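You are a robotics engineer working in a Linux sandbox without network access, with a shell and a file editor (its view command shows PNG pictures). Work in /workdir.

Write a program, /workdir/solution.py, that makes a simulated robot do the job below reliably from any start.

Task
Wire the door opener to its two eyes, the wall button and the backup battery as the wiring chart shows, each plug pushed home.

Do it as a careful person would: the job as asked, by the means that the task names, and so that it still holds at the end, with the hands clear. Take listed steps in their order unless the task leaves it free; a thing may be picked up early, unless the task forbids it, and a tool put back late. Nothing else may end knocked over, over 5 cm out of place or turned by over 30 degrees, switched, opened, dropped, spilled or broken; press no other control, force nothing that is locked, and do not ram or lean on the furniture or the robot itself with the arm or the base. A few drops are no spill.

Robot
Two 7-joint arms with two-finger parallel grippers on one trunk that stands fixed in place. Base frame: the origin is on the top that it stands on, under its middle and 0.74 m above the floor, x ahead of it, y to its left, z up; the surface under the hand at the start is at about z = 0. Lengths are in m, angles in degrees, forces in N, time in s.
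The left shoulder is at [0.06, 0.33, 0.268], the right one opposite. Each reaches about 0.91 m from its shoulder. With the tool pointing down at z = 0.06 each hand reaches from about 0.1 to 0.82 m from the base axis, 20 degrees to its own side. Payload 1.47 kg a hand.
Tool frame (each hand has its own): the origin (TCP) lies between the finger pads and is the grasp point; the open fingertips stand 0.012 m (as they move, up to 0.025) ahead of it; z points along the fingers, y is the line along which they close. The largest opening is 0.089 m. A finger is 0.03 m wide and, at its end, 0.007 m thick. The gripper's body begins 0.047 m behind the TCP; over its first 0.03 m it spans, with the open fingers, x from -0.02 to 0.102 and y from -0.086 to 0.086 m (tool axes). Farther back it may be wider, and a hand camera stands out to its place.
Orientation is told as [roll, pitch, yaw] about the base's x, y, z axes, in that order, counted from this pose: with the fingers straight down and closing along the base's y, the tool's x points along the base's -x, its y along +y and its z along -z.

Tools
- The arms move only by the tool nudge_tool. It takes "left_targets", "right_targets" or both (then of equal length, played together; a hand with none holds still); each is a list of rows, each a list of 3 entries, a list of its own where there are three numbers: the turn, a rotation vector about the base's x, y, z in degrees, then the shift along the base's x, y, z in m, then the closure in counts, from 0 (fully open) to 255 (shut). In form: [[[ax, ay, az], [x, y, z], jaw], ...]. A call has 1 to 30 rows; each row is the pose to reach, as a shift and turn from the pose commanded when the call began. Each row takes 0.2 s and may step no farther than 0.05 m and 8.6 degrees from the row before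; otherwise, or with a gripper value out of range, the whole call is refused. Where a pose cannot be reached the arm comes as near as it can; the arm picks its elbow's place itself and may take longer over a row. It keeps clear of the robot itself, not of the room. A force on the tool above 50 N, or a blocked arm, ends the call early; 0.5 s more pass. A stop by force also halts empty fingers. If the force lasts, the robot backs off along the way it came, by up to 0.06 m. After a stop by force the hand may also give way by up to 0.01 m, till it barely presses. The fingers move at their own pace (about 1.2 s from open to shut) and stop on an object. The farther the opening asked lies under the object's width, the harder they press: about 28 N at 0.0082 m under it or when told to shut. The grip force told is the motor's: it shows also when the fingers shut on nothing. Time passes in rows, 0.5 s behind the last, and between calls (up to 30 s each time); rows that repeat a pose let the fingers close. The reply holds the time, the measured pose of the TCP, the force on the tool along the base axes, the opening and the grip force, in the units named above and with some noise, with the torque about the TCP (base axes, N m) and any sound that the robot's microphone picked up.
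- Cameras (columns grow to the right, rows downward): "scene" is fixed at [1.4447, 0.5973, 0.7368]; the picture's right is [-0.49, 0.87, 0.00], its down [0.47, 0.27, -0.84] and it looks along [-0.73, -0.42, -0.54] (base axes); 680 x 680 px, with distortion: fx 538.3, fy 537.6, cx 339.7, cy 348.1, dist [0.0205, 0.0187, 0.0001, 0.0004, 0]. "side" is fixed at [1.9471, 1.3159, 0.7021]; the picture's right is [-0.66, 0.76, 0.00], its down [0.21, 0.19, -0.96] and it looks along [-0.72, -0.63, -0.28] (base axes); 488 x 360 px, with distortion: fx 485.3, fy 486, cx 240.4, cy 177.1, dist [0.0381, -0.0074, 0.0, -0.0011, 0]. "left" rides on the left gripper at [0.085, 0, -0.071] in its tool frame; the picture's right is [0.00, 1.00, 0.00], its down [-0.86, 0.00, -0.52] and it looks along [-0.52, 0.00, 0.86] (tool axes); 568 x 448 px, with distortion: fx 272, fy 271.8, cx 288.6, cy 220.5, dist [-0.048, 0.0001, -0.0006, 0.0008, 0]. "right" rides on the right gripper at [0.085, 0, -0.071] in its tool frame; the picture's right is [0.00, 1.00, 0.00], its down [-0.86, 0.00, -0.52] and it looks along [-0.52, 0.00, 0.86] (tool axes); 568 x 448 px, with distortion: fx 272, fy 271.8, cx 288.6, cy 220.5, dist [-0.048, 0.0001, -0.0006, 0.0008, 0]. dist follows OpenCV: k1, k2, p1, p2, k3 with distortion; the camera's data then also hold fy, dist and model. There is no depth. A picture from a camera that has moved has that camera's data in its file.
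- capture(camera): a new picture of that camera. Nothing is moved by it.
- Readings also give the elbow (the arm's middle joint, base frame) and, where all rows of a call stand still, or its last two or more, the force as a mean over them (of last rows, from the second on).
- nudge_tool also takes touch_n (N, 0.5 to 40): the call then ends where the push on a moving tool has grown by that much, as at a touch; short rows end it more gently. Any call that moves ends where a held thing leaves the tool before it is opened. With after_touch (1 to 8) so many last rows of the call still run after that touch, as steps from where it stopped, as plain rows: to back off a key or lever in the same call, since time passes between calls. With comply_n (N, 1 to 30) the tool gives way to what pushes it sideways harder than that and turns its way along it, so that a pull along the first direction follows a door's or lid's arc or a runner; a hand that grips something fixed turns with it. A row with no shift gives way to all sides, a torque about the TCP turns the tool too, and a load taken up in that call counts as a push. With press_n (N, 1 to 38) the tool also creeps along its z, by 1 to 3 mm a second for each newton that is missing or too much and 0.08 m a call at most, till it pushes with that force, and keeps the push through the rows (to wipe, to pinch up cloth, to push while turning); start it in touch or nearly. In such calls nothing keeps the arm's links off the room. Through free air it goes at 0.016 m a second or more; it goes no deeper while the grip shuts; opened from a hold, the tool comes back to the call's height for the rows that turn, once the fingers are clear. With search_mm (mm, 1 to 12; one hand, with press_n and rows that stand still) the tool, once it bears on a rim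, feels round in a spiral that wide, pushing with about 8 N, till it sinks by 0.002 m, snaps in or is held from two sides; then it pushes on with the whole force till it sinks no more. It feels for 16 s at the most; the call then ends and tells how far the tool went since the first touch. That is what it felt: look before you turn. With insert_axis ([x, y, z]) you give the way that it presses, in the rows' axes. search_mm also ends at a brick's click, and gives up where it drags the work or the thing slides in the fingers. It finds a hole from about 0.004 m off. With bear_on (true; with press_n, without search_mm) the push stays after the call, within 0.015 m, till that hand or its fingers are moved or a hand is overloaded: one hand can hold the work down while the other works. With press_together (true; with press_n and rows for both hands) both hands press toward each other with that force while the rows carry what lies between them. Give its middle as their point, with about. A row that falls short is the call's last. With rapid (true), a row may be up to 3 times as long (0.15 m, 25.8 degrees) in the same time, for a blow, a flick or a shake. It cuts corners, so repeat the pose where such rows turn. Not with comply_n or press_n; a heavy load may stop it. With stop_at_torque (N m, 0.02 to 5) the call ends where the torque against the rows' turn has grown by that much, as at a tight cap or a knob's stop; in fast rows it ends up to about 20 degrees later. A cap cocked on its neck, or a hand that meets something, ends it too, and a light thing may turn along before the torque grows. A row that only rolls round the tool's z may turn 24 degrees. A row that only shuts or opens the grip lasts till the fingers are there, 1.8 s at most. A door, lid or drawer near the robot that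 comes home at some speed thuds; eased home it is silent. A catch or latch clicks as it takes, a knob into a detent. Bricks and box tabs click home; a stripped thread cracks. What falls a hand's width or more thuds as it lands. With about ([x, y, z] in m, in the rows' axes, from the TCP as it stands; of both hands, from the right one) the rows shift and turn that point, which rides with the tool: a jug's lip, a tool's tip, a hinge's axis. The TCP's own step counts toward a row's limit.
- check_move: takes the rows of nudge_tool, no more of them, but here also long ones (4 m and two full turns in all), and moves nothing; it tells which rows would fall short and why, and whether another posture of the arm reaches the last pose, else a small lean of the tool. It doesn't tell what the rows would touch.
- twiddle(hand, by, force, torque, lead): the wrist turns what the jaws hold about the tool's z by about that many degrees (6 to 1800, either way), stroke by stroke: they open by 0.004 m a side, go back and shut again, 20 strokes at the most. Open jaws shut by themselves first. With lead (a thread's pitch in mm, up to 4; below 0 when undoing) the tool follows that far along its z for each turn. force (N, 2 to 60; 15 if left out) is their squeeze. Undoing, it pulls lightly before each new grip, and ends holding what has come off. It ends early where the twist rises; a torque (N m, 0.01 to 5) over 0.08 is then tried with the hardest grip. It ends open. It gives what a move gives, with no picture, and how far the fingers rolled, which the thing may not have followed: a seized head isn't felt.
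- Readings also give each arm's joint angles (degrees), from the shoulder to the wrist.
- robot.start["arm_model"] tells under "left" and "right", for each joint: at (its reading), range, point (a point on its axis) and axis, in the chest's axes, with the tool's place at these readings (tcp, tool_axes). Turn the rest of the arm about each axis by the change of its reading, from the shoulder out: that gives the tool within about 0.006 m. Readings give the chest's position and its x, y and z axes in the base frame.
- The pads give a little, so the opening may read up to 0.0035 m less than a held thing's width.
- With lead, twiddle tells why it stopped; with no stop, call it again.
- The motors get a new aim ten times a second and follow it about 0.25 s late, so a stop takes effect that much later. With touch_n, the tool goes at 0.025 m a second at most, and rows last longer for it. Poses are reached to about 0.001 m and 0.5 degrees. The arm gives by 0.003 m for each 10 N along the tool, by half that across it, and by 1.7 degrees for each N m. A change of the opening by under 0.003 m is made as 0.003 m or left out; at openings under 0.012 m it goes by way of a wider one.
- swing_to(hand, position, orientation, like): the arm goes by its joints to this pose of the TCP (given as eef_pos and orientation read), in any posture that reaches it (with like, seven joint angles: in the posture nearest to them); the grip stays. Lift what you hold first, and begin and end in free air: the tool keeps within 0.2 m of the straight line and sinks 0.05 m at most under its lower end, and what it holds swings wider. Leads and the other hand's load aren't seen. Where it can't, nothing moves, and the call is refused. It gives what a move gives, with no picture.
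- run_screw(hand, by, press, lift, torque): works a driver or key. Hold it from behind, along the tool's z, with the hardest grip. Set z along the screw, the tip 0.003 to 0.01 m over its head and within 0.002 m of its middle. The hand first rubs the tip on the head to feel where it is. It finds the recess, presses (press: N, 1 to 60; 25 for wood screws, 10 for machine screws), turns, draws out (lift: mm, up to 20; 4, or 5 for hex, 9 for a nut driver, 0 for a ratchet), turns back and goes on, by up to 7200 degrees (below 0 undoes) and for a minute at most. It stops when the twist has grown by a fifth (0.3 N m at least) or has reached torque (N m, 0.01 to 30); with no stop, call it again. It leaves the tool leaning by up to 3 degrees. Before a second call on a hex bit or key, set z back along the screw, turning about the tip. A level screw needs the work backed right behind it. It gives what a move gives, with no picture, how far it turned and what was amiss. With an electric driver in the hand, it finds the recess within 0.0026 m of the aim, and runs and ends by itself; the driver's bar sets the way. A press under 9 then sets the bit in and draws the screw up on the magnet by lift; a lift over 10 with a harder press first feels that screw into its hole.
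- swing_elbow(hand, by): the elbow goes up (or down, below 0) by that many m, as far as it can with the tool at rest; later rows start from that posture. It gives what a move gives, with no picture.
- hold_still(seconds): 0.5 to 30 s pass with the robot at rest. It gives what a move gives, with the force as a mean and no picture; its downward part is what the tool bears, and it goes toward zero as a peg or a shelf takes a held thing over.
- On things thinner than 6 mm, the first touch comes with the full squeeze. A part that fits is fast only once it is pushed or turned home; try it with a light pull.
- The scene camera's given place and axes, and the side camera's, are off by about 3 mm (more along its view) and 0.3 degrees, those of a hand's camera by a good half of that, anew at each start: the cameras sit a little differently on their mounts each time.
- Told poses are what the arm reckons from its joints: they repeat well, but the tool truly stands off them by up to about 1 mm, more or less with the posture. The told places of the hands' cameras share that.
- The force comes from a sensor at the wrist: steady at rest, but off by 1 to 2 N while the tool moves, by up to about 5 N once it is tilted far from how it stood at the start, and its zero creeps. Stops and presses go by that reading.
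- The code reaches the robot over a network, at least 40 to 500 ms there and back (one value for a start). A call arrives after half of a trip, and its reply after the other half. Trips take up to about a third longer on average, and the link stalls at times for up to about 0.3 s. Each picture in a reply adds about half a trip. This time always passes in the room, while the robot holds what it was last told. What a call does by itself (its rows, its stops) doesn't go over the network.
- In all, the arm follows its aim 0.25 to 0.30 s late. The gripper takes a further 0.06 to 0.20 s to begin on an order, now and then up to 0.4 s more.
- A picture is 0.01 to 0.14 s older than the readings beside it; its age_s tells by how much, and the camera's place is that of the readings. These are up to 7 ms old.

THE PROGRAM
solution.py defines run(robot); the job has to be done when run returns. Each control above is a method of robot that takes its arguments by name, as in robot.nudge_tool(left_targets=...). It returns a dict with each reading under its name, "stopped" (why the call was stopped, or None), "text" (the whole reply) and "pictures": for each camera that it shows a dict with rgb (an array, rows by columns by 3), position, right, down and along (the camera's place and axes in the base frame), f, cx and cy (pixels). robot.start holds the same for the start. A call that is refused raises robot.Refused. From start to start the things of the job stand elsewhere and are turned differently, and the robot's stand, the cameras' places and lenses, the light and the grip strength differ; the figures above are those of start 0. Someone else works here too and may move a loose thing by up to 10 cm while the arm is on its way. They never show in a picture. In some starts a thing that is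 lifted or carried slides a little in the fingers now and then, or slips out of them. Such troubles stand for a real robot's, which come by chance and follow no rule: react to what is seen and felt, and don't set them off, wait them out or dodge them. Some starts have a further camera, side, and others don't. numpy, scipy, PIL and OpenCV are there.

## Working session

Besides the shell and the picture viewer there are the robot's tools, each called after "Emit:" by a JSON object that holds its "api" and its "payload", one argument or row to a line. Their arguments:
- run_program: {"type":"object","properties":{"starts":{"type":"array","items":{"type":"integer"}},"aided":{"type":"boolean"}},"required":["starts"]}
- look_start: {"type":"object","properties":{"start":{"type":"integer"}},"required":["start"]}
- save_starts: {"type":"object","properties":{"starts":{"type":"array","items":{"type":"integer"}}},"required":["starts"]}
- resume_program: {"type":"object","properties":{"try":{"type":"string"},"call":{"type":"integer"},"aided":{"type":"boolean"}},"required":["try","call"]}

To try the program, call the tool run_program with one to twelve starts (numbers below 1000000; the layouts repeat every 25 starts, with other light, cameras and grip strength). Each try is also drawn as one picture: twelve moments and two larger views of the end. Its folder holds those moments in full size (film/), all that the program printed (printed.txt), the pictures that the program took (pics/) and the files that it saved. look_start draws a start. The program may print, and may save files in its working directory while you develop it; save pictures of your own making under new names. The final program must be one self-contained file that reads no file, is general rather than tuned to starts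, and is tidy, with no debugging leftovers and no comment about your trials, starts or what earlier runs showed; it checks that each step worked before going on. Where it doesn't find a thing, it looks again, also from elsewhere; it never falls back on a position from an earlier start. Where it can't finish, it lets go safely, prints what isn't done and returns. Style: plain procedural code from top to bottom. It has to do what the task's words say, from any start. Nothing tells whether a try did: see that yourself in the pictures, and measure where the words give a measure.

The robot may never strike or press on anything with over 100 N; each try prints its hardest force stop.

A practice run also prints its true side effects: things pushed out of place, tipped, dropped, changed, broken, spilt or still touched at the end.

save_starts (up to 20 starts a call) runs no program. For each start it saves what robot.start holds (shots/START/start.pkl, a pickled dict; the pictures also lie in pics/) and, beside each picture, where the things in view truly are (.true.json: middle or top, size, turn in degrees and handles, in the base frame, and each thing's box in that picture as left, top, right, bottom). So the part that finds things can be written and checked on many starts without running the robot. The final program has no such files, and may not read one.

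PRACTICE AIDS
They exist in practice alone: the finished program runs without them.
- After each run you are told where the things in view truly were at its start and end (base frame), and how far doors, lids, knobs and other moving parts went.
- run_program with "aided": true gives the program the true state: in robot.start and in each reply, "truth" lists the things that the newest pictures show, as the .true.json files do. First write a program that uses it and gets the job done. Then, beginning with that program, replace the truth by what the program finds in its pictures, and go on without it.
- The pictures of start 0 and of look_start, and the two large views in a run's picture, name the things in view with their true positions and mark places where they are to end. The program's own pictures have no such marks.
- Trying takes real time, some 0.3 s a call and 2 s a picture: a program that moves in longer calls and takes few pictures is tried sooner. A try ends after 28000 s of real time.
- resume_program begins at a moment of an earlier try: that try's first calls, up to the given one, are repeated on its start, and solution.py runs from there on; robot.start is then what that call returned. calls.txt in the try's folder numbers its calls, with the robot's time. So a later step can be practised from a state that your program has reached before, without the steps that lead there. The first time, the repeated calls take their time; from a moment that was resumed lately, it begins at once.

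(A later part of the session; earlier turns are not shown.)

```bash
cd /workdir && ls && cat build.sh && wc -l src/*.py && cat src/a_head.py src/b_pict.py src/c_board.py
```

```text
build.sh
far.py
geo.py
kin.py
lg
lib0.py
load.py
mktest.py
mont.py
pf.py
pics
pit.py
runs
shots
show.py
sm
solution.py
src
src_v1
src_v2
start0
t1.py
t10.py
t11.py
t12.py
t13.py
t14.py
t15.py
t16.py
t17.py
t18.py
t2.py
t3.py
t4.py
t5.py
t6.py
t7.py
t8.py
t9.py
v
x1.py
#!/bin/bash
cd /workdir
if [ "$1" = final ]; then cat $(ls src/*.py | grep -v y_debug) | grep -v '# DBG$' > solution.py; else cat src/*.py > solution.py; fi
python -c "import ast;ast.parse(open('solution.py').read())" && wc -l solution.py
  159 src/a_head.py
  120 src/b_pict.py
   89 src/c_board.py
  163 src/d_plug.py
  193 src/e_arm.py
   52 src/f_setup.py
  199 src/g_pick.py
  105 src/h_plug.py
   26 src/y_debug.py
  103 src/z_run.py
 1209 total
"""Wire the door opener: eight plugs, each picked from the table and pushed into its socket.

Everything is reckoned in the board's frame: the origin lies on the table under the middle of
the opener's front, x runs along that front, y points out of it and z is up. A plug's frame has
its origin in the middle of the shoulder that seats on the socket and y toward the cable, so a
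plug that is home stands unturned at its socket. A pose is a pair (position, rotation matrix).
"""
import itertools

import cv2
import numpy as np
from scipy import ndimage
from scipy.spatial import cKDTree
from scipy.spatial.transform import Rotation

# ---------------------------------------------------------------- the things of the job

# Sockets: place along the front and kind of connector.
SOCKETS = {
    "receiver eye": (-0.280, "jack"),
    "wall button": (-0.188, "modular"),
    "opener BUTTON": (-0.081, "modular"),
    "opener RECEIVER": (-0.027, "jack"),
    "opener SENDER": (0.027, "jack"),
    "opener BATTERY": (0.081, "barrel"),
    "backup battery": (0.188, "barrel"),
    "sender eye": (0.280, "jack"),
}
# The wiring chart, in the order of work: the inner leads first, so that the outer ones hang round them.
CHART = {
    "red": ("opener BATTERY", "backup battery"),
    "yellow": ("opener BUTTON", "wall button"),
    "green": ("opener RECEIVER", "receiver eye"),
    "orange": ("opener SENDER", "sender eye"),
}
SOCKET_Z = 0.050
TIP_LENGTH = {"jack": 0.014, "barrel": 0.010, "modular": 0.013}
HOLE = {"jack": (0.0040, 0.0040), "barrel": (0.0060, 0.0060), "modular": (0.0125, 0.0085)}
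HUES = {"red": (-25, 11), "orange": (11, 38), "yellow": (38, 78), "green": (90, 170)}
PLUG_HALF = 0.0075
PLUG_LENGTH = 0.040
CABLE_LENGTH = 0.34

# The board and what stands on it, as boxes (x0, x1, y0, y1, z0, z1).
BOXES = np.array([
    (-0.330, 0.330, -0.180, 0.000, 0.000, 0.012),    # board
    (-0.125, 0.125, -0.160, 0.000, 0.012, 0.132),    # opener
    (-0.105, 0.105, -0.140, -0.012, 0.132, 0.174),   # lamp and sprocket
    (0.143, 0.233, -0.070, 0.000, 0.012, 0.112),     # battery
    (-0.223, -0.153, -0.040, 0.002, 0.012, 0.132),   # wall button
    (0.254, 0.308, -0.045, 0.004, 0.012, 0.120),     # sender eye
    (-0.308, -0.254, -0.045, 0.004, 0.012, 0.120),   # receiver eye
])

# Contrasts by which the board is known from above: the kind of shade, a patch (x0, x1, y0, y1, z)
# that has more of it and a patch that has less.
LANDMARKS = [
    ("grey", (-0.09, 0.09, -0.075, -0.050, 0.165), (-0.12, 0.12, -0.155, -0.140, 0.132)),
    ("grey", (-0.09, 0.09, -0.045, -0.020, 0.165), (-0.12, 0.12, -0.004, -0.002, 0.100)),
    ("grey", (0.00, 0.09, -0.075, -0.020, 0.165), (0.15, 0.23, -0.065, -0.005, 0.112)),
    ("grey", (-0.219, -0.157, -0.036, -0.004, 0.132), (-0.123, -0.121, -0.150, -0.010, 0.110)),
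    ("grey", (-0.219, -0.157, -0.036, -0.004, 0.132), (-0.303, -0.259, -0.040, -0.004, 0.070)),
    ("grey", (-0.12, 0.12, -0.215, -0.190, 0.000), (-0.12, 0.12, -0.158, -0.150, 0.120)),
    ("cork", (-0.325, -0.14, -0.175, -0.080, 0.012), (-0.33, -0.14, -0.215, -0.190, 0.000)),
    ("cork", (0.140, 0.325, -0.175, -0.090, 0.012), (0.14, 0.33, 0.010, 0.030, 0.000)),
]

# ---------------------------------------------------------------- the hand

HANDS = ("left", "right")
TOOL_DOWN = np.diag([-1.0, 1.0, -1.0])
FULL_OPENING, OPENING = 0.0888, 0.025
FINGER_HALF = 0.015
FINGER_TIP = 0.0245
CAMERA_PLACE = np.array([0.085, 0.0, -0.071])
WRIST_BACK, WRIST_ASIDE = 0.247, 0.076
EASY_STRETCH, EASY_NEARNESS = 0.635, 0.222
TILT = 19
SIDEWAYS_GIVE = 0.00022
# Where a plug's tip is tried, to the side of and above the socket's middle, till it goes in.
PROBES = [(0, -0.0002), (0.002, 0), (-0.002, 0), (0, 0.002), (0, -0.0024),
          (0.0025, 0.0025), (-0.0025, 0.0025), (0.0025, -0.003), (-0.0025, -0.003)]
# The hand behind its fingers, as boxes in the tool frame.
HAND_BOXES = [
    (-0.015, 0.015, -0.026, 0.026, -0.020, 0.024),   # fingers
    (-0.012, 0.012, -0.064, 0.064, -0.065, -0.030),  # knuckles
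    (-0.022, 0.031, -0.051, 0.051, -0.150, -0.047),  # body
    (-0.055, -0.030, -0.017, 0.017, -0.120, -0.082),  # plug box
    (0.030, 0.107, -0.018, 0.018, -0.100, -0.067),   # camera
    (-0.045, 0.045, -0.045, 0.045, -0.250, -0.150),  # wrist
]
# Edges of an open finger as the hand's camera sees them (tool frame), with the finger to their right.
FINGER_EDGES = np.array([
    [(0.0164, 0.0466, 0.0100), (0.0164, 0.0502, 0.0100)],
    [(0.0164, 0.0517, 0.0087), (0.0164, 0.0517, -0.0043)],
    [(-0.0103, 0.0443, 0.0101), (0.0127, 0.0443, 0.0101)],
    [(-0.0131, 0.0444, -0.0233), (-0.0131, 0.0444, 0.0067)],
])

STATE = {}


# ---------------------------------------------------------------- geometry

def turn(axis, degrees):
    return Rotation.from_euler(axis, degrees, degrees=True).as_matrix()


def unit(vectors):
    return vectors / (np.linalg.norm(vectors, axis=-1, keepdims=True) + 1e-12)


def wrap(degrees):
    return (degrees + 180.0) % 360.0 - 180.0


def place(pose, points):
    return np.asarray(points) @ pose[1].T + pose[0]


def chain(outer, inner):
    return place(outer, inner[0]), outer[1] @ inner[1]


def inverse(pose):
    return -pose[1].T @ pose[0], pose[1].T


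def shifted(pose, shift):
    return pose[0] + shift, pose[1]


def posed(numbers):
    """The pose of (x, y, z, yaw, pitch, roll); a positive pitch raises a plug's cable end."""
    return np.array(numbers[:3], float), turn("ZXY", numbers[3:6])


def angles(rotation):
    return Rotation.from_matrix(rotation).as_euler("ZXY", degrees=True)


def corners(box):
    return np.array(list(itertools.product(box[0:2], box[2:4], box[4:6])))


def grid(*axes):
    return np.stack(np.meshgrid(*axes, indexing="ij"), -1).astype(float)


def filled(box, spacing):
    """Points that fill the box, no farther apart than the spacing."""
    spans = np.reshape(box, (3, 2))
    return grid(*(np.linspace(low, high, int(np.ceil((high - low) / spacing)) + 1) for low, high in spans)).reshape(-1, 3)


def socket_point(name):
    return np.array([SOCKETS[name][0], 0.0, SOCKET_Z])


# ---------------------------------------------------------------- pictures

def make_view(picture):
    """A picture with its camera, white-balanced and split into brightness and the leads' colours."""
    rgb = picture["rgb"].astype(np.float32)
    some = rgb[::4, ::4].reshape(-1, 3)
    top = some.max(1)
    plain = some[(top > 60) & (top < 245) & (top - some.min(1) < 0.3 * top)]
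    if len(plain) > 200:
        rgb /= np.median(plain / plain.mean(1, keepdims=True), 0)
    hue, saturation, value = cv2.split(cv2.cvtColor(cv2.GaussianBlur(rgb, (0, 0), 0.6), cv2.COLOR_RGB2HSV))
    hue = (hue + 60) % 360 - 60
    glare = np.clip((picture["rgb"][..., 0].astype(np.float32) - 240) / 15, 0, 1)
    hue = np.where((hue > 0) & (hue < 80), hue * (1 - 0.14 * glare), hue)
    tint = saturation * value / (value + 25)
    axes = np.array([picture["right"], picture["down"], picture["along"]], float)
    view = {
        "camera": (np.array(picture["position"], float), Rotation.from_matrix(axes.T).as_matrix()),
        "focal": np.array([picture["f"], picture.get("fy", picture["f"])]),
        "centre": np.array([picture["cx"], picture["cy"]]),
        "dist": np.array(picture.get("dist", np.zeros(5)), float),
        "grey": rgb.mean(2),
        "cork": ((hue > 26) & (hue < 44) & (saturation > 0.22) & (saturation < 0.62)).astype(np.float32),
        "open": np.ones(hue.shape, np.float32),
        "tint": {colour: tint * ((hue > low) & (hue <= high)) for colour, (low, high) in HUES.items()},
    }
    view["rgb"] = picture["rgb"]  # DBG
    return view


def project(view, points):
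    """Pixels of the points; those out of the lens's field land far outside the picture."""
    local = (np.asarray(points, float) - view["camera"][0]) @ view["camera"][1]
    depth = np.maximum(local[..., 2], 1e-3)
    x, y = local[..., 0] / depth, local[..., 1] / depth
    k1, k2, p1, p2, k3 = view["dist"][:5]
    r2 = np.minimum(x * x + y * y, 3.0)
    scale = 1 + r2 * (k1 + r2 * (k2 + r2 * k3))
    near = r2 < 3.0
    u = x * scale + near * (2 * p1 * x * y + p2 * (r2 + 2 * x * x))
    v = y * scale + near * (2 * p2 * x * y + p1 * (r2 + 2 * y * y))
    pixels = np.stack([u, v], -1) * view["focal"] + view["centre"]
    return np.where(local[..., 2:] > 1e-3, np.clip(pixels, -4000, 4000), -4000.0)


def sample(image, pixels):
    flat = pixels.reshape(-1, 2)
    values = ndimage.map_coordinates(image, [flat[:, 1], flat[:, 0]], order=1, cval=0.0)
    return values.reshape(pixels.shape[:-1])


def coloured(view, colour, pixels):
    return np.clip((sample(view["tint"][colour], pixels) - 0.16) / 0.14, 0, 1)


def fill_hull(image, pixels, value):
    hull = cv2.convexHull(np.round(pixels * 16).astype(np.int32))
    cv2.fillConvexPoly(image, hull, value, cv2.LINE_8, 4)


def hide_hand(view, tool, opening):
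    """Mark the part of a hand camera's picture that the hand itself covers."""
    tip = FINGER_TIP - 0.013 * (opening / FULL_OPENING) ** 3
    half = opening / 2
    parts = [corners((-0.017, 0.017, half - 0.001, half + 0.010, tip - 0.040, tip + 0.002)),
             corners((-0.017, 0.012, half - 0.001, half + 0.017, tip - 0.045, tip - 0.009)),
             np.vstack([corners((-0.015, 0.015, half, half + 0.020, tip - 0.050, tip - 0.033)),
                        corners((-0.012, 0.012, half, half + 0.055, tip - 0.085, tip - 0.062))])]
    for part, side in itertools.product(parts, (1, -1)):
        fill_hull(view["open"], project(view, place(tool, part * (1, side, 1))), 0)
    body = project(view, place(tool, (0.033, 0.0, -0.044)))[1]
    view["open"][int(body) - 8:] = 0


def find_edges(image, pixels, normals, reach):
    """Along each normal, the offset in pixels and the height of the nearest strong fall in the image."""
    steps = np.arange(-reach - 1.0, reach + 1.01, 0.5)
    profile = sample(image, pixels[:, None] + steps[:, None] * normals[:, None])
    fall = -ndimage.gaussian_filter1d(profile, 1.6, axis=1, order=1, mode="nearest")
    best = np.argmax((fall * np.exp(-0.5 * (steps / reach) ** 2))[:, 2:-2], 1) + 2
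    rows = np.arange(len(pixels))
    best = np.clip(best + np.argmax([fall[rows, best + k] for k in (-1, 0, 1)], 0) - 1, 1, len(steps) - 2)
    before, peak, after = (fall[rows, best + k] for k in (-1, 0, 1))
    bend = np.minimum(before - 2 * peak + after, -1e-6)
    return steps[best] + 0.5 * np.clip(0.5 * (before - after) / bend, -1, 1), peak


def robust_step(misses, guess, prior, spread, weights, scale):
    """One Gauss-Newton step on the weighted misses (pixels), held toward the prior by its spread."""
    now = misses(guess)
    slopes = np.stack([(misses(guess + step) - now) / 0.01 for step in np.diag(spread * 0.01)], 1)
    weights = weights / (1 + (now / scale) ** 2) ** 2
    normal = slopes.T @ (slopes * weights[:, None]) + np.eye(len(guess))
    pull = slopes.T @ (weights * now) + (guess - prior) / spread
    return guess - np.linalg.solve(normal, pull) * spread


def mount_shift(views):
    """How far the hand's camera sits from its told place (tool frame), judged by the open fingers."""
    view = dict(views[0], camera=chain(inverse(views[0]["tool"]), views[0]["camera"]))
    bright = np.sort([v["grey"] / np.median(v["grey"]) for v in views], 0)[-1]
    dark = -np.sqrt(cv2.GaussianBlur(bright, (0, 0), 0.7))
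    points, normals = [], []
    for (first, last), side in itertools.product(FINGER_EDGES, (1, -1)):
        line = np.linspace(first, last, 8) * (1, side, 1)
        along = unit(np.diff(project(view, line[[0, -1]]), axis=0))[0]
        points.append(line)
        normals.append(np.tile(side * np.array([along[1], -along[0]]), (8, 1)))
    points, normals = np.vstack(points), np.vstack(normals)
    shift = np.zeros(3)
    for reach in (10, 8, 5, 3, 2):
        pixels = project(view, points - shift)
        offsets, falls = find_edges(dark, pixels, normals, reach)
        edges = pixels + offsets[:, None] * normals
        for _ in range(3):
            shift = robust_step(lambda s: ((project(view, points - s) - edges) * normals).sum(1), shift,
                                np.zeros(3), np.full(3, 0.002), np.clip(falls / 0.02, 0, 1), 0.6 * reach)
    return shift




# ---------------------------------------------------------------- finding the board

def spot_board(views):
    """The board's rough pose in the views' frame, and how well it fits (0 to 1)."""
    cell, low = 0.004, np.array([-0.5, -1.3])
    xs, ys = low[0] + cell * np.arange(525), low[1] + cell * np.arange(650)

    def patch(shade, x0, x1, y0, y1, height):
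        total, seen = 0.0, 1e-6
        for view in views:
            pixels = project(view, grid(xs, ys, [height])[:, :, 0])
            visible = sample(view["open"], pixels)
            image = view["cork"] if shade == "cork" else np.log(view["grey"] + 20)
            total, seen = total + visible * sample(image, pixels), seen + visible
        points = grid(np.linspace(x0, x1, 5), np.linspace(y0, y1, 3)).reshape(-1, 2)
        return np.stack([total / seen, np.ones_like(total)], -1) * np.minimum(seen, 2)[..., None], points

    def level(layer, points, places, yaw):
        cells = np.rint((places[:, None] + points @ turn("z", yaw)[:2, :2].T - low) / cell).astype(int)
        total, seen = layer[cells[..., 0], cells[..., 1]].mean(1).T
        return total / (seen + 1e-6), seen

    def best_of(places, yaws):
        scores = np.zeros((len(yaws), len(places)))
        for (row, yaw), pair in itertools.product(enumerate(yaws), pairs):
            (more, seen_more), (less, seen_less) = (level(*side, places, yaw) for side in pair)
            scores[row] += np.tanh(1.5 * (more - less)) * np.sqrt(np.minimum(seen_more, seen_less) / 2) / len(pairs)
        row, column = np.unravel_index(scores.argmax(), scores.shape)
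        return places[column], yaws[row], scores.max()

    pairs = [(patch(shade, *more), patch(shade, *less)) for shade, more, less in LANDMARKS]
    middle, yaw, fit = best_of(grid(np.arange(0.0, 1.1, 0.02), np.arange(-0.8, 0.8, 0.02)).reshape(-1, 2),
                               np.arange(-180, 180, 8.0))
    near = np.arange(-0.03, 0.031, 0.002)
    middle, yaw, fit = best_of(middle + grid(near, near).reshape(-1, 2), yaw + np.arange(-10, 10.1, 0.5))
    return posed([*middle, 0, yaw, 0, 0]), fit


FACE_CELL = 0.00025


def socket_pattern(name, half_width, half_height):
    """A socket as it looks on its front: a plate, a bright rim and a dark hole."""
    width, height = HOLE[SOCKETS[name][1]]
    x, z = np.abs(grid(*(FACE_CELL * np.arange(-n, n + 1) for n in (half_width, half_height)))).transpose(2, 0, 1)
    outside = np.hypot(x, z) - width / 2 if width == height else np.maximum(x - width / 2, z - height / 2)
    pattern = np.where(np.maximum(x, z) < 0.0125, 0.0, 1.2 if name == "wall button" else -0.3)
    pattern = np.where(outside < 0, -0.6, np.where(outside < 0.0009, 1.2, pattern))
    return ndimage.gaussian_filter(pattern, (1.8, 2.4)).astype(np.float32)


def socket_match(view, name, reach, half_width=0.016, half_height=0.016):
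    """How like the socket the front looks at shifts (x, z) within reach; None where it is hidden."""
    cells = [int(round(size / FACE_CELL)) for size in (reach, half_width, half_height)]
    xs, zs = (FACE_CELL * np.arange(-cells[0] - n, cells[0] + n + 1) for n in cells[1:])
    pixels = project(view, socket_point(name) + grid(xs, [0], zs)[:, 0])
    sight = unit(view["camera"][0] - socket_point(name))
    core = pixels[cells[0]:-cells[0], cells[0]:-cells[0]]
    if sample(view["open"], core).mean() < 0.97 or sight[1] < 0.33 or abs(sight[0]) > 0.6:
        return None
    front = np.log(sample(view["grey"], pixels) + 12).astype(np.float32)
    return cv2.matchTemplate(front, socket_pattern(name, *cells[1:]), cv2.TM_CCOEFF_NORMED)


def match_at(view, name, match, points):
    """The match's value for the socket standing at each of the points."""
    eye = view["camera"][0]
    on_front = eye + (points - eye) * (eye[1] / (eye[1] - points[..., 1:2])) - socket_point(name)
    return sample(match, on_front[..., [2, 0]] / FACE_CELL + len(match) // 2)


def fit_sockets(views, reach, step):
    """The board's pose in the views' frame, to a step of so many m, and how well each socket fits."""
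    matches = [(view, name, socket_match(view, name, 1.6 * reach)) for view in views for name in SOCKETS]
    matches = [entry for entry in matches if entry[2] is not None]
    span = np.arange(-reach, reach + step / 2, step)
    shifts = grid(span, span, span)
    scores = []
    for view, name, match in matches:
        points = socket_point(name) + shifts * (1, 1, 0)
        points[..., 1] += shifts[..., 2] * SOCKETS[name][0] / 0.3
        scores.append(match_at(view, name, match, points).ravel())
    if not scores:
        return posed(np.zeros(6)), []
    best = np.sum(scores, 0).argmax()
    x, y, swing = shifts.reshape(-1, 3)[best]
    return posed([x, y, 0, np.degrees(swing / 0.3), 0, 0]), [score[best] for score in scores]
```

```bash
cd /workdir && cat src/d_plug.py src/e_arm.py src/f_setup.py
```

```text
# ---------------------------------------------------------------- finding the plugs

def plug_parts():
    """Points that span a plug's body and its strain relief (plug frame)."""
    def section(y, half, radius):
        around = np.radians(np.arange(11.25, 360, 22.5))
        rim = np.stack([np.cos(around), 0 * around, np.sin(around)], 1)
        return np.sign(rim) * (half - radius) + radius * rim + (0, y, 0)

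    body = [section(0.0, 0.0068, 0.002), section(0.001, PLUG_HALF, 0.0025),
            section(0.026, PLUG_HALF, 0.0025), section(0.030, 0.0045, 0.003)]
    return np.vstack(body), np.vstack([section(0.029, 0.004, 0.004), section(PLUG_LENGTH, 0.0028, 0.0028)])


PLUG_PARTS = plug_parts()


def outline(view, pose):
    """Points on a plug's outline in the view (plug frame) and the outward normals in the picture."""
    pixels = [project(view, place(pose, part)).astype(np.float32) for part in PLUG_PARTS]
    points, normals = [], []
    for part, own, other in zip(PLUG_PARTS, pixels, pixels[::-1]):
        loop = cv2.convexHull(own, returnPoints=False)[:, 0]
        loop = np.append(loop, loop[0])
        run = np.append(0, np.cumsum(np.linalg.norm(np.diff(own[loop], axis=0), axis=1)))
        marks = np.linspace(0, run[-1], 44 if part is PLUG_PARTS[0] else 14, endpoint=False)
        on_loop = np.stack([np.interp(marks, run, axis) for axis in part[loop].T], 1)
        along = unit(np.diff(own[loop], axis=0))[np.clip(np.searchsorted(run, marks, "right") - 1, 0, len(loop) - 2)]
        cover = cv2.convexHull(other)
        free = np.array([cv2.pointPolygonTest(cover, tuple(pixel), True) < -1
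                         for pixel in project(view, place(pose, on_loop))]) & (on_loop[:, 1] < 0.039)
        points.append(on_loop[free])
        normals.append(along[free, ::-1] * (1, -1))
    return np.vstack(points), np.vstack(normals)


def plug_likeness(views, colour, pose):
    """How like a plug in this pose the pictures look (about 0 to 1)."""
    total, seen = 0.0, 0.0
    for view in views:
        points, normals = outline(view, pose)
        pixels = project(view, place(pose, points))
        step = normals * max(1.5, 0.0022 * view["focal"][0] / np.linalg.norm(pose[0] - view["camera"][0]))
        visible = sample(view["open"], pixels + step) * sample(view["open"], pixels - step)
        inner = sample(view["tint"][colour], pixels - np.where(points[:, 1:2] > 0.030, 0.6, 1.0) * step)
        outer = sample(view["tint"][colour], pixels + step)
        strong = max(0.4, np.quantile(inner, 0.7))
        contrast = (np.clip(inner / strong - 0.3, 0, 0.3) - np.clip(outer / strong - 0.4, 0, 0.3)) / 0.3
        total, seen = total + (visible * contrast).sum(), seen + visible.sum()
    return total / max(seen, 30)


def fit_plug(views, colour, numbers, spread, reaches=(0.004, 0.003, 0.002, 0.0015)):
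    """The pose numbers that lay the plug's outline on the pictures, starting from and held toward the given."""
    prior = numbers = np.array(numbers, float)
    for reach in reaches:
        found = []
        for view in views:
            points, normals = outline(view, posed(numbers))
            pixels = project(view, place(posed(numbers), points))
            span = max(2.0, reach * view["focal"][0] / np.linalg.norm(numbers[:3] - view["camera"][0]))
            offsets, falls = find_edges(view["tint"][colour], pixels, normals, span)
            edges = pixels + offsets[:, None] * normals
            weights = np.clip(falls / 0.03, 0, 1) * sample(view["open"], edges + 2 * normals)
            found.append((view, points, normals, edges, weights, span))

        def misses(guess):
            return np.concatenate([((project(view, place(posed(guess), points)) - edges) * normals).sum(1)
                                   for view, points, normals, edges, _, _ in found])

        for _ in range(2):
            numbers = robust_step(misses, numbers, prior, np.array(spread), np.concatenate([f[4] for f in found]),
                                  0.7 * max(f[5] for f in found))
    return numbers


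LYING = (0.01, 0.01, 1e-5, 30, 0.01, 0.01)
TILTED = (0.01, 0.01, 0.003, 30, 6, 6)
IN_SOCKET = (0.001, 0.01, 1e-5, 0.01, 0.01, 10)


def solids():
    """The boxes of the board and of the plugs that are home."""
    plugs = [np.repeat(socket_point(name), 2) + (-0.009, 0.009, 0.0, 0.036, -0.009, 0.009) for name in STATE["home"]]
    return np.array([*BOXES, *plugs])


def table_view(view):
    """The view without what stands on the board and without the plugs that are home."""
    view = dict(view, open=view["open"].copy())
    for box in solids():
        pixels = project(view, filled(box, 0.012))
        pixels = pixels[(np.abs(pixels - view["centre"]) < 1.25 * view["centre"]).all(1)]
        if len(pixels) > 2:
            fill_hull(view["open"], pixels, 0)
    return view


def without_others(view, colour):
    """The view without the leads of the other colours, which may hide a part of this one."""
    others = np.max([view["tint"][other] for other in HUES if other != colour], 0) > 0.3
    others = cv2.morphologyEx(others.astype(np.uint8), cv2.MORPH_OPEN, np.ones((2, 2), np.uint8))
    return dict(view, open=view["open"] * (cv2.dilate(others, np.ones((3, 3), np.uint8)) == 0))


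def find_plugs(views, colour, least=0.92, area=(-0.56, 0.56, -0.10, 0.30)):
    """Pose numbers of the plugs of that colour that lie on the table, the best seen first."""
    whole = [table_view(view) for view in views]
    views = [without_others(view, colour) for view in whole]
    xs, ys = np.arange(area[0], area[1], 0.0015), np.arange(area[2], area[3], 0.0015)
    total, seen = 0.0, 0.0
    for view in views:
        pixels = project(view, grid(xs, ys, [PLUG_HALF])[:, :, 0])
        weight = sample(view["open"], pixels)
        total, seen = total + weight * coloured(view, colour, pixels), seen + weight
    solid = sum(part * ndimage.gaussian_filter(total, width) / np.maximum(ndimage.gaussian_filter(seen, width), 0.5)
                for part, width in ((1.0, 3.3), (-0.5, 12)))
    peaks = np.argwhere((solid == ndimage.maximum_filter(solid, 9)) & (solid > 0.36))
    plugs = []
    for i, j in peaks[np.argsort(-solid[tuple(peaks.T)])][:8]:
        middle = np.array([xs[i], ys[j], PLUG_HALF])
        near = [view for view, full in zip(views, whole) if sample(full["open"], project(view, middle)) > 0.5]
        guesses = [[*(middle - turn("z", yaw) @ (0, 0.015, 0)), yaw, 0, 0] for yaw in range(-180, 180, 15)]
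        likeness = np.array([plug_likeness(near, colour, posed(guess)) for guess in guesses])
        axis = int(np.argmax(likeness + np.roll(likeness, 12)))
        fits = [fit_plug(near, colour, guesses[k % 24], LYING) for k in (axis, axis + 12) if likeness.max() > 0.25]
        plugs += [(plug_likeness(near, colour, posed(fit)) + 0.3 * cable_shown(near, colour, fit), fit) for fit in fits]
    STATE["dbg"] = plugs  # DBG
    kept = []
    for likeness, numbers in sorted(plugs, key=lambda plug: -plug[0]):
        if likeness > least and all(np.linalg.norm(middle_of(numbers) - middle_of(other)) > 0.013 for other in kept):
            kept.append(numbers)
    return kept


def middle_of(numbers):
    return place(posed(numbers), (0, 0.015, 0))


def cable_shown(views, colour, numbers):
    """How much more of the colour lies behind the plug than before it (-1 to 1)."""
    ends = grid([-0.002, 0, 0.002], [0.036, 0.041, 0.046, -0.006, -0.011, -0.016], [0])[:, :, 0]
    shown = [coloured(view, colour, project(view, place(posed(numbers), ends))).max(0) for view in views]
    return np.mean(shown, 0) @ np.repeat([1, -1], 3) / 3


def carve(views, points, colour, plug, least):
    """The points where a lead may be: seen coloured so many times, and never empty. This plug is left out."""
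    own = place(plug, np.vstack([corners((-0.0095, 0.0095, -0.002, 0.030, -0.0095, 0.0095)),
                                 corners((-0.005, 0.005, 0.03, 0.046, -0.005, 0.005))]))
    votes, empty = np.zeros((len(HUES), len(points))), np.zeros(len(points), bool)
    for view in map(table_view, views):
        pixels = project(view, points)
        hidden = np.zeros_like(view["open"])
        fill_hull(hidden, project(view, own), 1)
        visible = sample(view["open"], pixels) > 0.5
        shown = np.array([coloured(view, other, pixels) > 0.5 for other in HUES]) & visible
        empty |= visible & ~shown.any(0)
        shown[list(HUES).index(colour)] &= sample(hidden, pixels) < 0.5
        votes += shown
    return points[~empty & (votes.max(0) >= least)]


# ---------------------------------------------------------------- moving the arm

def reading(name, hand=None):
    return STATE["reply"][f"{hand or STATE['hand']}_{name}"]


def listen(reply):
    STATE["snapped"] |= "snap" in reply["text"]


def take_reply(reply):
    listen(reply)
    STATE["reply"] = reply
    STATE["tools"] = {hand: (np.array(reading("eef_pos", hand)), turn("xyz", reading("orientation", hand)) @ TOOL_DOWN)
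                      for hand in HANDS}


def command(control, **arguments):
    """Run one of the robot's controls; True if it was neither refused nor stopped."""
    try:
        take_reply(getattr(STATE["robot"], control)(**arguments))
    except STATE["robot"].Refused as refusal:
        print("Refused:", refusal)
        note("refused", refusal)  # DBG
        return False
    log(control, {k: len(v) if "targets" in k else v for k, v in arguments.items() if k not in ("position", "orientation", "like", "insert_axis")})  # DBG
    return not STATE["reply"]["stopped"]


def tool_pose(hand=None):
    return chain(inverse(STATE["board"]), STATE["tools"][hand or STATE["hand"]])


def hand_turn(yaw, tilt, roll=0.0):
    """The tool over a plug that lies at this yaw: leaning back toward the cable, the camera behind."""
    return turn("ZYX", [yaw, -roll, -tilt]) @ turn("z", -90) @ TOOL_DOWN


def backed(pose, distance):
    return shifted(pose, -distance * pose[1][:, 2])


def shoulder(hand=None):
    point = np.add(STATE["model"][hand or STATE["hand"]]["point"][1], STATE["reply"]["chest position"])
    return place(inverse(STATE["board"]), point)


def strain(pose, hand=None):
    """By how many m the pose lies beyond the arm's easy reach, or too near its column; below 0 it is fine."""
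    axis = pose[1][:, 2]
    wrist = pose[0] - WRIST_BACK * axis - shoulder(hand)
    stretch = np.linalg.norm(wrist - WRIST_ASIDE * unit(wrist - (wrist @ axis) * axis))
    parts = place(pose, [(0, 0, 0), (0.05, 0, -0.08), (0, 0, -WRIST_BACK)]) - shoulder(hand)
    return max(stretch - EASY_STRETCH, EASY_NEARNESS - np.linalg.norm(parts[:, :2], axis=1).min())


def leaned(pose, pivot, slack=0.0):
    """The pose, leaned about the pivot toward or away from the arm as little as easy reach asks."""
    across = unit(np.cross(pivot - shoulder(), (0, 0, 1)))
    options = []
    for lean in sorted(range(-40, 41, 2), key=abs):
        rotation = Rotation.from_rotvec(lean * across, degrees=True).as_matrix()
        options.append((pivot + rotation @ (pose[0] - pivot), rotation @ pose[1]))
        if strain(options[-1]) <= slack:
            break
    return min(options, key=strain)


def yaw_of(pose):
    return np.degrees(np.arctan2(pose[1][1, 1], pose[1][0, 1]))


def wrist_angle(pose, hand=None):
    """About how far the last joint is turned in this pose, counted on from the yaw at the sockets."""
    outward = pose[0] - WRIST_BACK * pose[1][:, 2] - shoulder(hand)
    return wrap(90 - np.degrees(np.arctan2(outward[1], outward[0]))) + yaw_of(pose)


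HAND_POINTS = np.vstack([filled(box, 0.013) for box in HAND_BOXES])


def clearance(pose):
    """The least gap between the hand and what stands on the board."""
    points, boxes = place(pose, HAND_POINTS), solids()[:, None]
    gaps = np.maximum(boxes[..., 0::2] - points, points - boxes[..., 1::2])
    return np.linalg.norm(np.maximum(gaps, 0), axis=2).min()


def workable(pose, slack=0.014):
    """Whether the hand can come down to this pose along its fingers."""
    return abs(wrist_angle(pose)) < 160 and all(strain(step) < slack and clearance(step) > 0.004
                                                for step in (pose, backed(pose, 0.04)))


def steps_through(path, start, step, degrees=7.5):
    """Poses that lead in small steps from the start through those of the path."""
    rows, last = [], start
    for pose in path:
        twist = Rotation.from_matrix(pose[1] @ last[1].T).as_rotvec(degrees=True)
        count = int(max(1, np.ceil(np.linalg.norm(pose[0] - last[0]) / step), np.ceil(np.linalg.norm(twist) / degrees)))
        for part in np.arange(1, count + 1) / count:
            rows.append((last[0] + part * (pose[0] - last[0]),
                         Rotation.from_rotvec(part * twist, degrees=True).as_matrix() @ last[1]))
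        last = pose
    return rows


def nudge(poses, **options):
    start, to_base = tool_pose(), STATE["board"][1]
    rows = [[(to_base @ Rotation.from_matrix(rotation @ start[1].T).as_rotvec(degrees=True)).tolist(),
             (to_base @ (position - start[0])).tolist(), STATE["jaw"]] for position, rotation in poses]
    return command("nudge_tool", **{STATE["hand"] + "_targets": rows}, **options)


def move(path, opening=None, step=0.04, **options):
    """Move the working hand through the poses; True if nothing stopped it."""
    if opening is not None:
        STATE["jaw"] = int(round(255 * (1 - opening / FULL_OPENING)))
    poses = steps_through(path, tool_pose(), step)
    return all(nudge(poses[first:first + 30], **options) for first in range(0, len(poses), 30))


def route(start, goal, height):
    """A path to the goal that rises to the height (of the TCP), turns on the way and keeps clear of the board."""
    twist = yaw_of(goal) - yaw_of(start)
    rest = Rotation.from_matrix(turn("z", -twist) @ goal[1] @ start[1].T).as_rotvec()
    legs = int(max(2, np.linalg.norm(goal[0] - start[0]) / 0.035 + 1, abs(twist) / 7 + 1))
    slack = max(strain(start), strain(goal), 0) + 0.006
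    best = None
    for higher, outward in ((0, 0), (0, 0.04), (0.02, 0.08), (0.05, 0.12), (0.12, 0.10)):
        first, last = (np.append(pose[0][:2], max(pose[0][2], height + higher)) for pose in (start, goal))
        path = []
        for part in np.linspace(0, 1, legs + 1):
            position = first + part * (last - first) + (0, outward * min(1, 4 * part, 4 - 4 * part), 0)
            rotation = turn("z", part * twist) @ Rotation.from_rotvec(part * rest).as_matrix() @ start[1]
            path.append(leaned((position, rotation), position, slack))
        gap = min(clearance(pose) for pose in steps_through(path, path[0], 0.02, 10))
        if best is None or gap > best[0]:
            best = gap, path
        if gap > min(0.02, 0.8 * clearance(start), 0.8 * clearance(goal)):
            break
    path = best[1]
    return path[int(path[0][0][2] < start[0][2] + 0.004):len(path) - int(path[-1][0][2] < goal[0][2] + 0.004)] + [goal]


def travel(goal, opening=None, height=0.10):
    """Go to the pose by a clear route; True if the hand got there."""
    return move(route(tool_pose(), goal, height), opening) and np.linalg.norm(tool_pose()[0] - goal[0]) < 0.008


def swing(hand, pose):
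    """Take an arm to the pose by its joints, into the plain posture with the elbow up."""
    position, rotation = chain(STATE["board"], pose)
    outward = position - WRIST_BACK * rotation[:, 2] - place(STATE["board"], shoulder(hand))
    sense = -np.sign(STATE["model"][hand]["axis"][0][2])
    like = [-sense * np.degrees(np.arctan2(outward[1], outward[0])), 10, 0, 110, 0, 70,
            sense * wrap(wrist_angle(pose, hand))]
    orientation = Rotation.from_matrix(rotation @ TOOL_DOWN).as_euler("xyz", degrees=True)
    return command("swing_to", hand=hand, position=position.tolist(), orientation=orientation.tolist(),
                   like=[float(angle) for angle in like])


def view_of(picture, camera):
    """The picture as a view in the board's frame. A hand's picture also renews that tool's pose."""
    view = make_view(picture)
    if camera in HANDS:
        rig = STATE["rig"].setdefault(camera, chain(inverse(STATE["tools"][camera]), view["camera"]))
        STATE["tools"][camera] = chain(view["camera"], inverse(rig))
    view["camera"] = chain(inverse(STATE["board"]), view["camera"])
    if camera in HANDS:
        view["tool"] = tool_pose(camera)
        view["camera"] = shifted(view["camera"], view["tool"][1] @ STATE["mount"][camera])
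        hide_hand(view, view["tool"], reading("gripper_width", camera))
    return view


def look(camera=None):
    camera = camera or STATE["hand"]
    reply = STATE["robot"].capture(camera=camera)
    listen(reply)
    if "heard" in reply["text"]: note("capture", reply["text"])  # DBG
    view = view_of(reply["pictures"][camera], camera)
    keep(view, reply)  # DBG
    return view


def viewpoint(target, yaw, tilt, distance, drop=0.0):
    """The tool pose from which the camera sees the target just above the fingers, or higher by the drop."""
    rotation = hand_turn(yaw, tilt)
    sight = turn("y", -31 + drop) @ (0, 0, 1)
    return leaned((np.array(target) - rotation @ (CAMERA_PLACE + distance * sight), rotation), np.array(target))


# ---------------------------------------------------------------- getting ready

def find_board(start):
    """Find the board roughly, from the first pictures or else from new ones; True if found."""
    views = [view_of(picture, camera) for camera, picture in start["pictures"].items() if camera != "side"]
    for yaw in (None, 35, -35):
        if yaw is not None:
            for hand in HANDS:
                swing(hand, (shoulder(hand) + turn("z", yaw) @ (0.3, 0, 0.2), turn("z", yaw + 20) @ TOOL_DOWN))
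            views += [look(camera) for camera in ("scene", *HANDS)]
        board, fit = spot_board(views)
        note("board", board[0], angles(board[1])[0], fit)  # DBG
        if fit > 0.56:
            STATE["board"] = board
            return True
    return False


def choose_hand():
    """Take the hand that best reaches all sockets, and park the other one."""
    def worst(hand):
        return max(strain((socket_point(name) + (0, 0.03, 0.02), hand_turn(0, TILT)), hand) for name in SOCKETS)

    STATE["hand"], idle = sorted(HANDS, key=worst)
    away = np.sign(place(STATE["board"], shoulder(idle))[1])
    spot = place(STATE["board"], shoulder(idle)) * (1, 1, 0) + (0.28, 0.04 * away, 0.44)
    swing(idle, chain(inverse(STATE["board"]), (spot, turn("z", -40 * away) @ TOOL_DOWN)))


def measure_board():
    """Set the board's frame by the sockets, seen from near; True if they were found."""
    swing(STATE["hand"], viewpoint((0, 0, SOCKET_Z), 0, 10, 0.33))
    for distance in (0.24, 0.29):
        views = []
        for x in (-0.225, 0.0, 0.225):
            move([viewpoint((x, 0, SOCKET_Z), 0, 18, distance, 2)], FULL_OPENING)
            views.append(look())
        shift = mount_shift(views)
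        STATE["mount"][STATE["hand"]] += shift
        for view in views:
            view["camera"] = shifted(view["camera"], view["tool"][1] @ shift)
        for reach, step in ((0.022, 0.001), (0.003, 0.0002), (0.001, 0.0001)):
            board, fits = fit_sockets(views, reach, step)
            STATE["board"] = chain(STATE["board"], board)
            for view in views:
                view["camera"] = chain(inverse(board), view["camera"])
        note("mount", shift * 1e3, "board", STATE["board"][0] * 1e3, angles(STATE["board"][1])[0], np.array(fits))  # DBG
        if np.sum(np.array(fits) > 0.6) >= 4:
            return True
    return False
```

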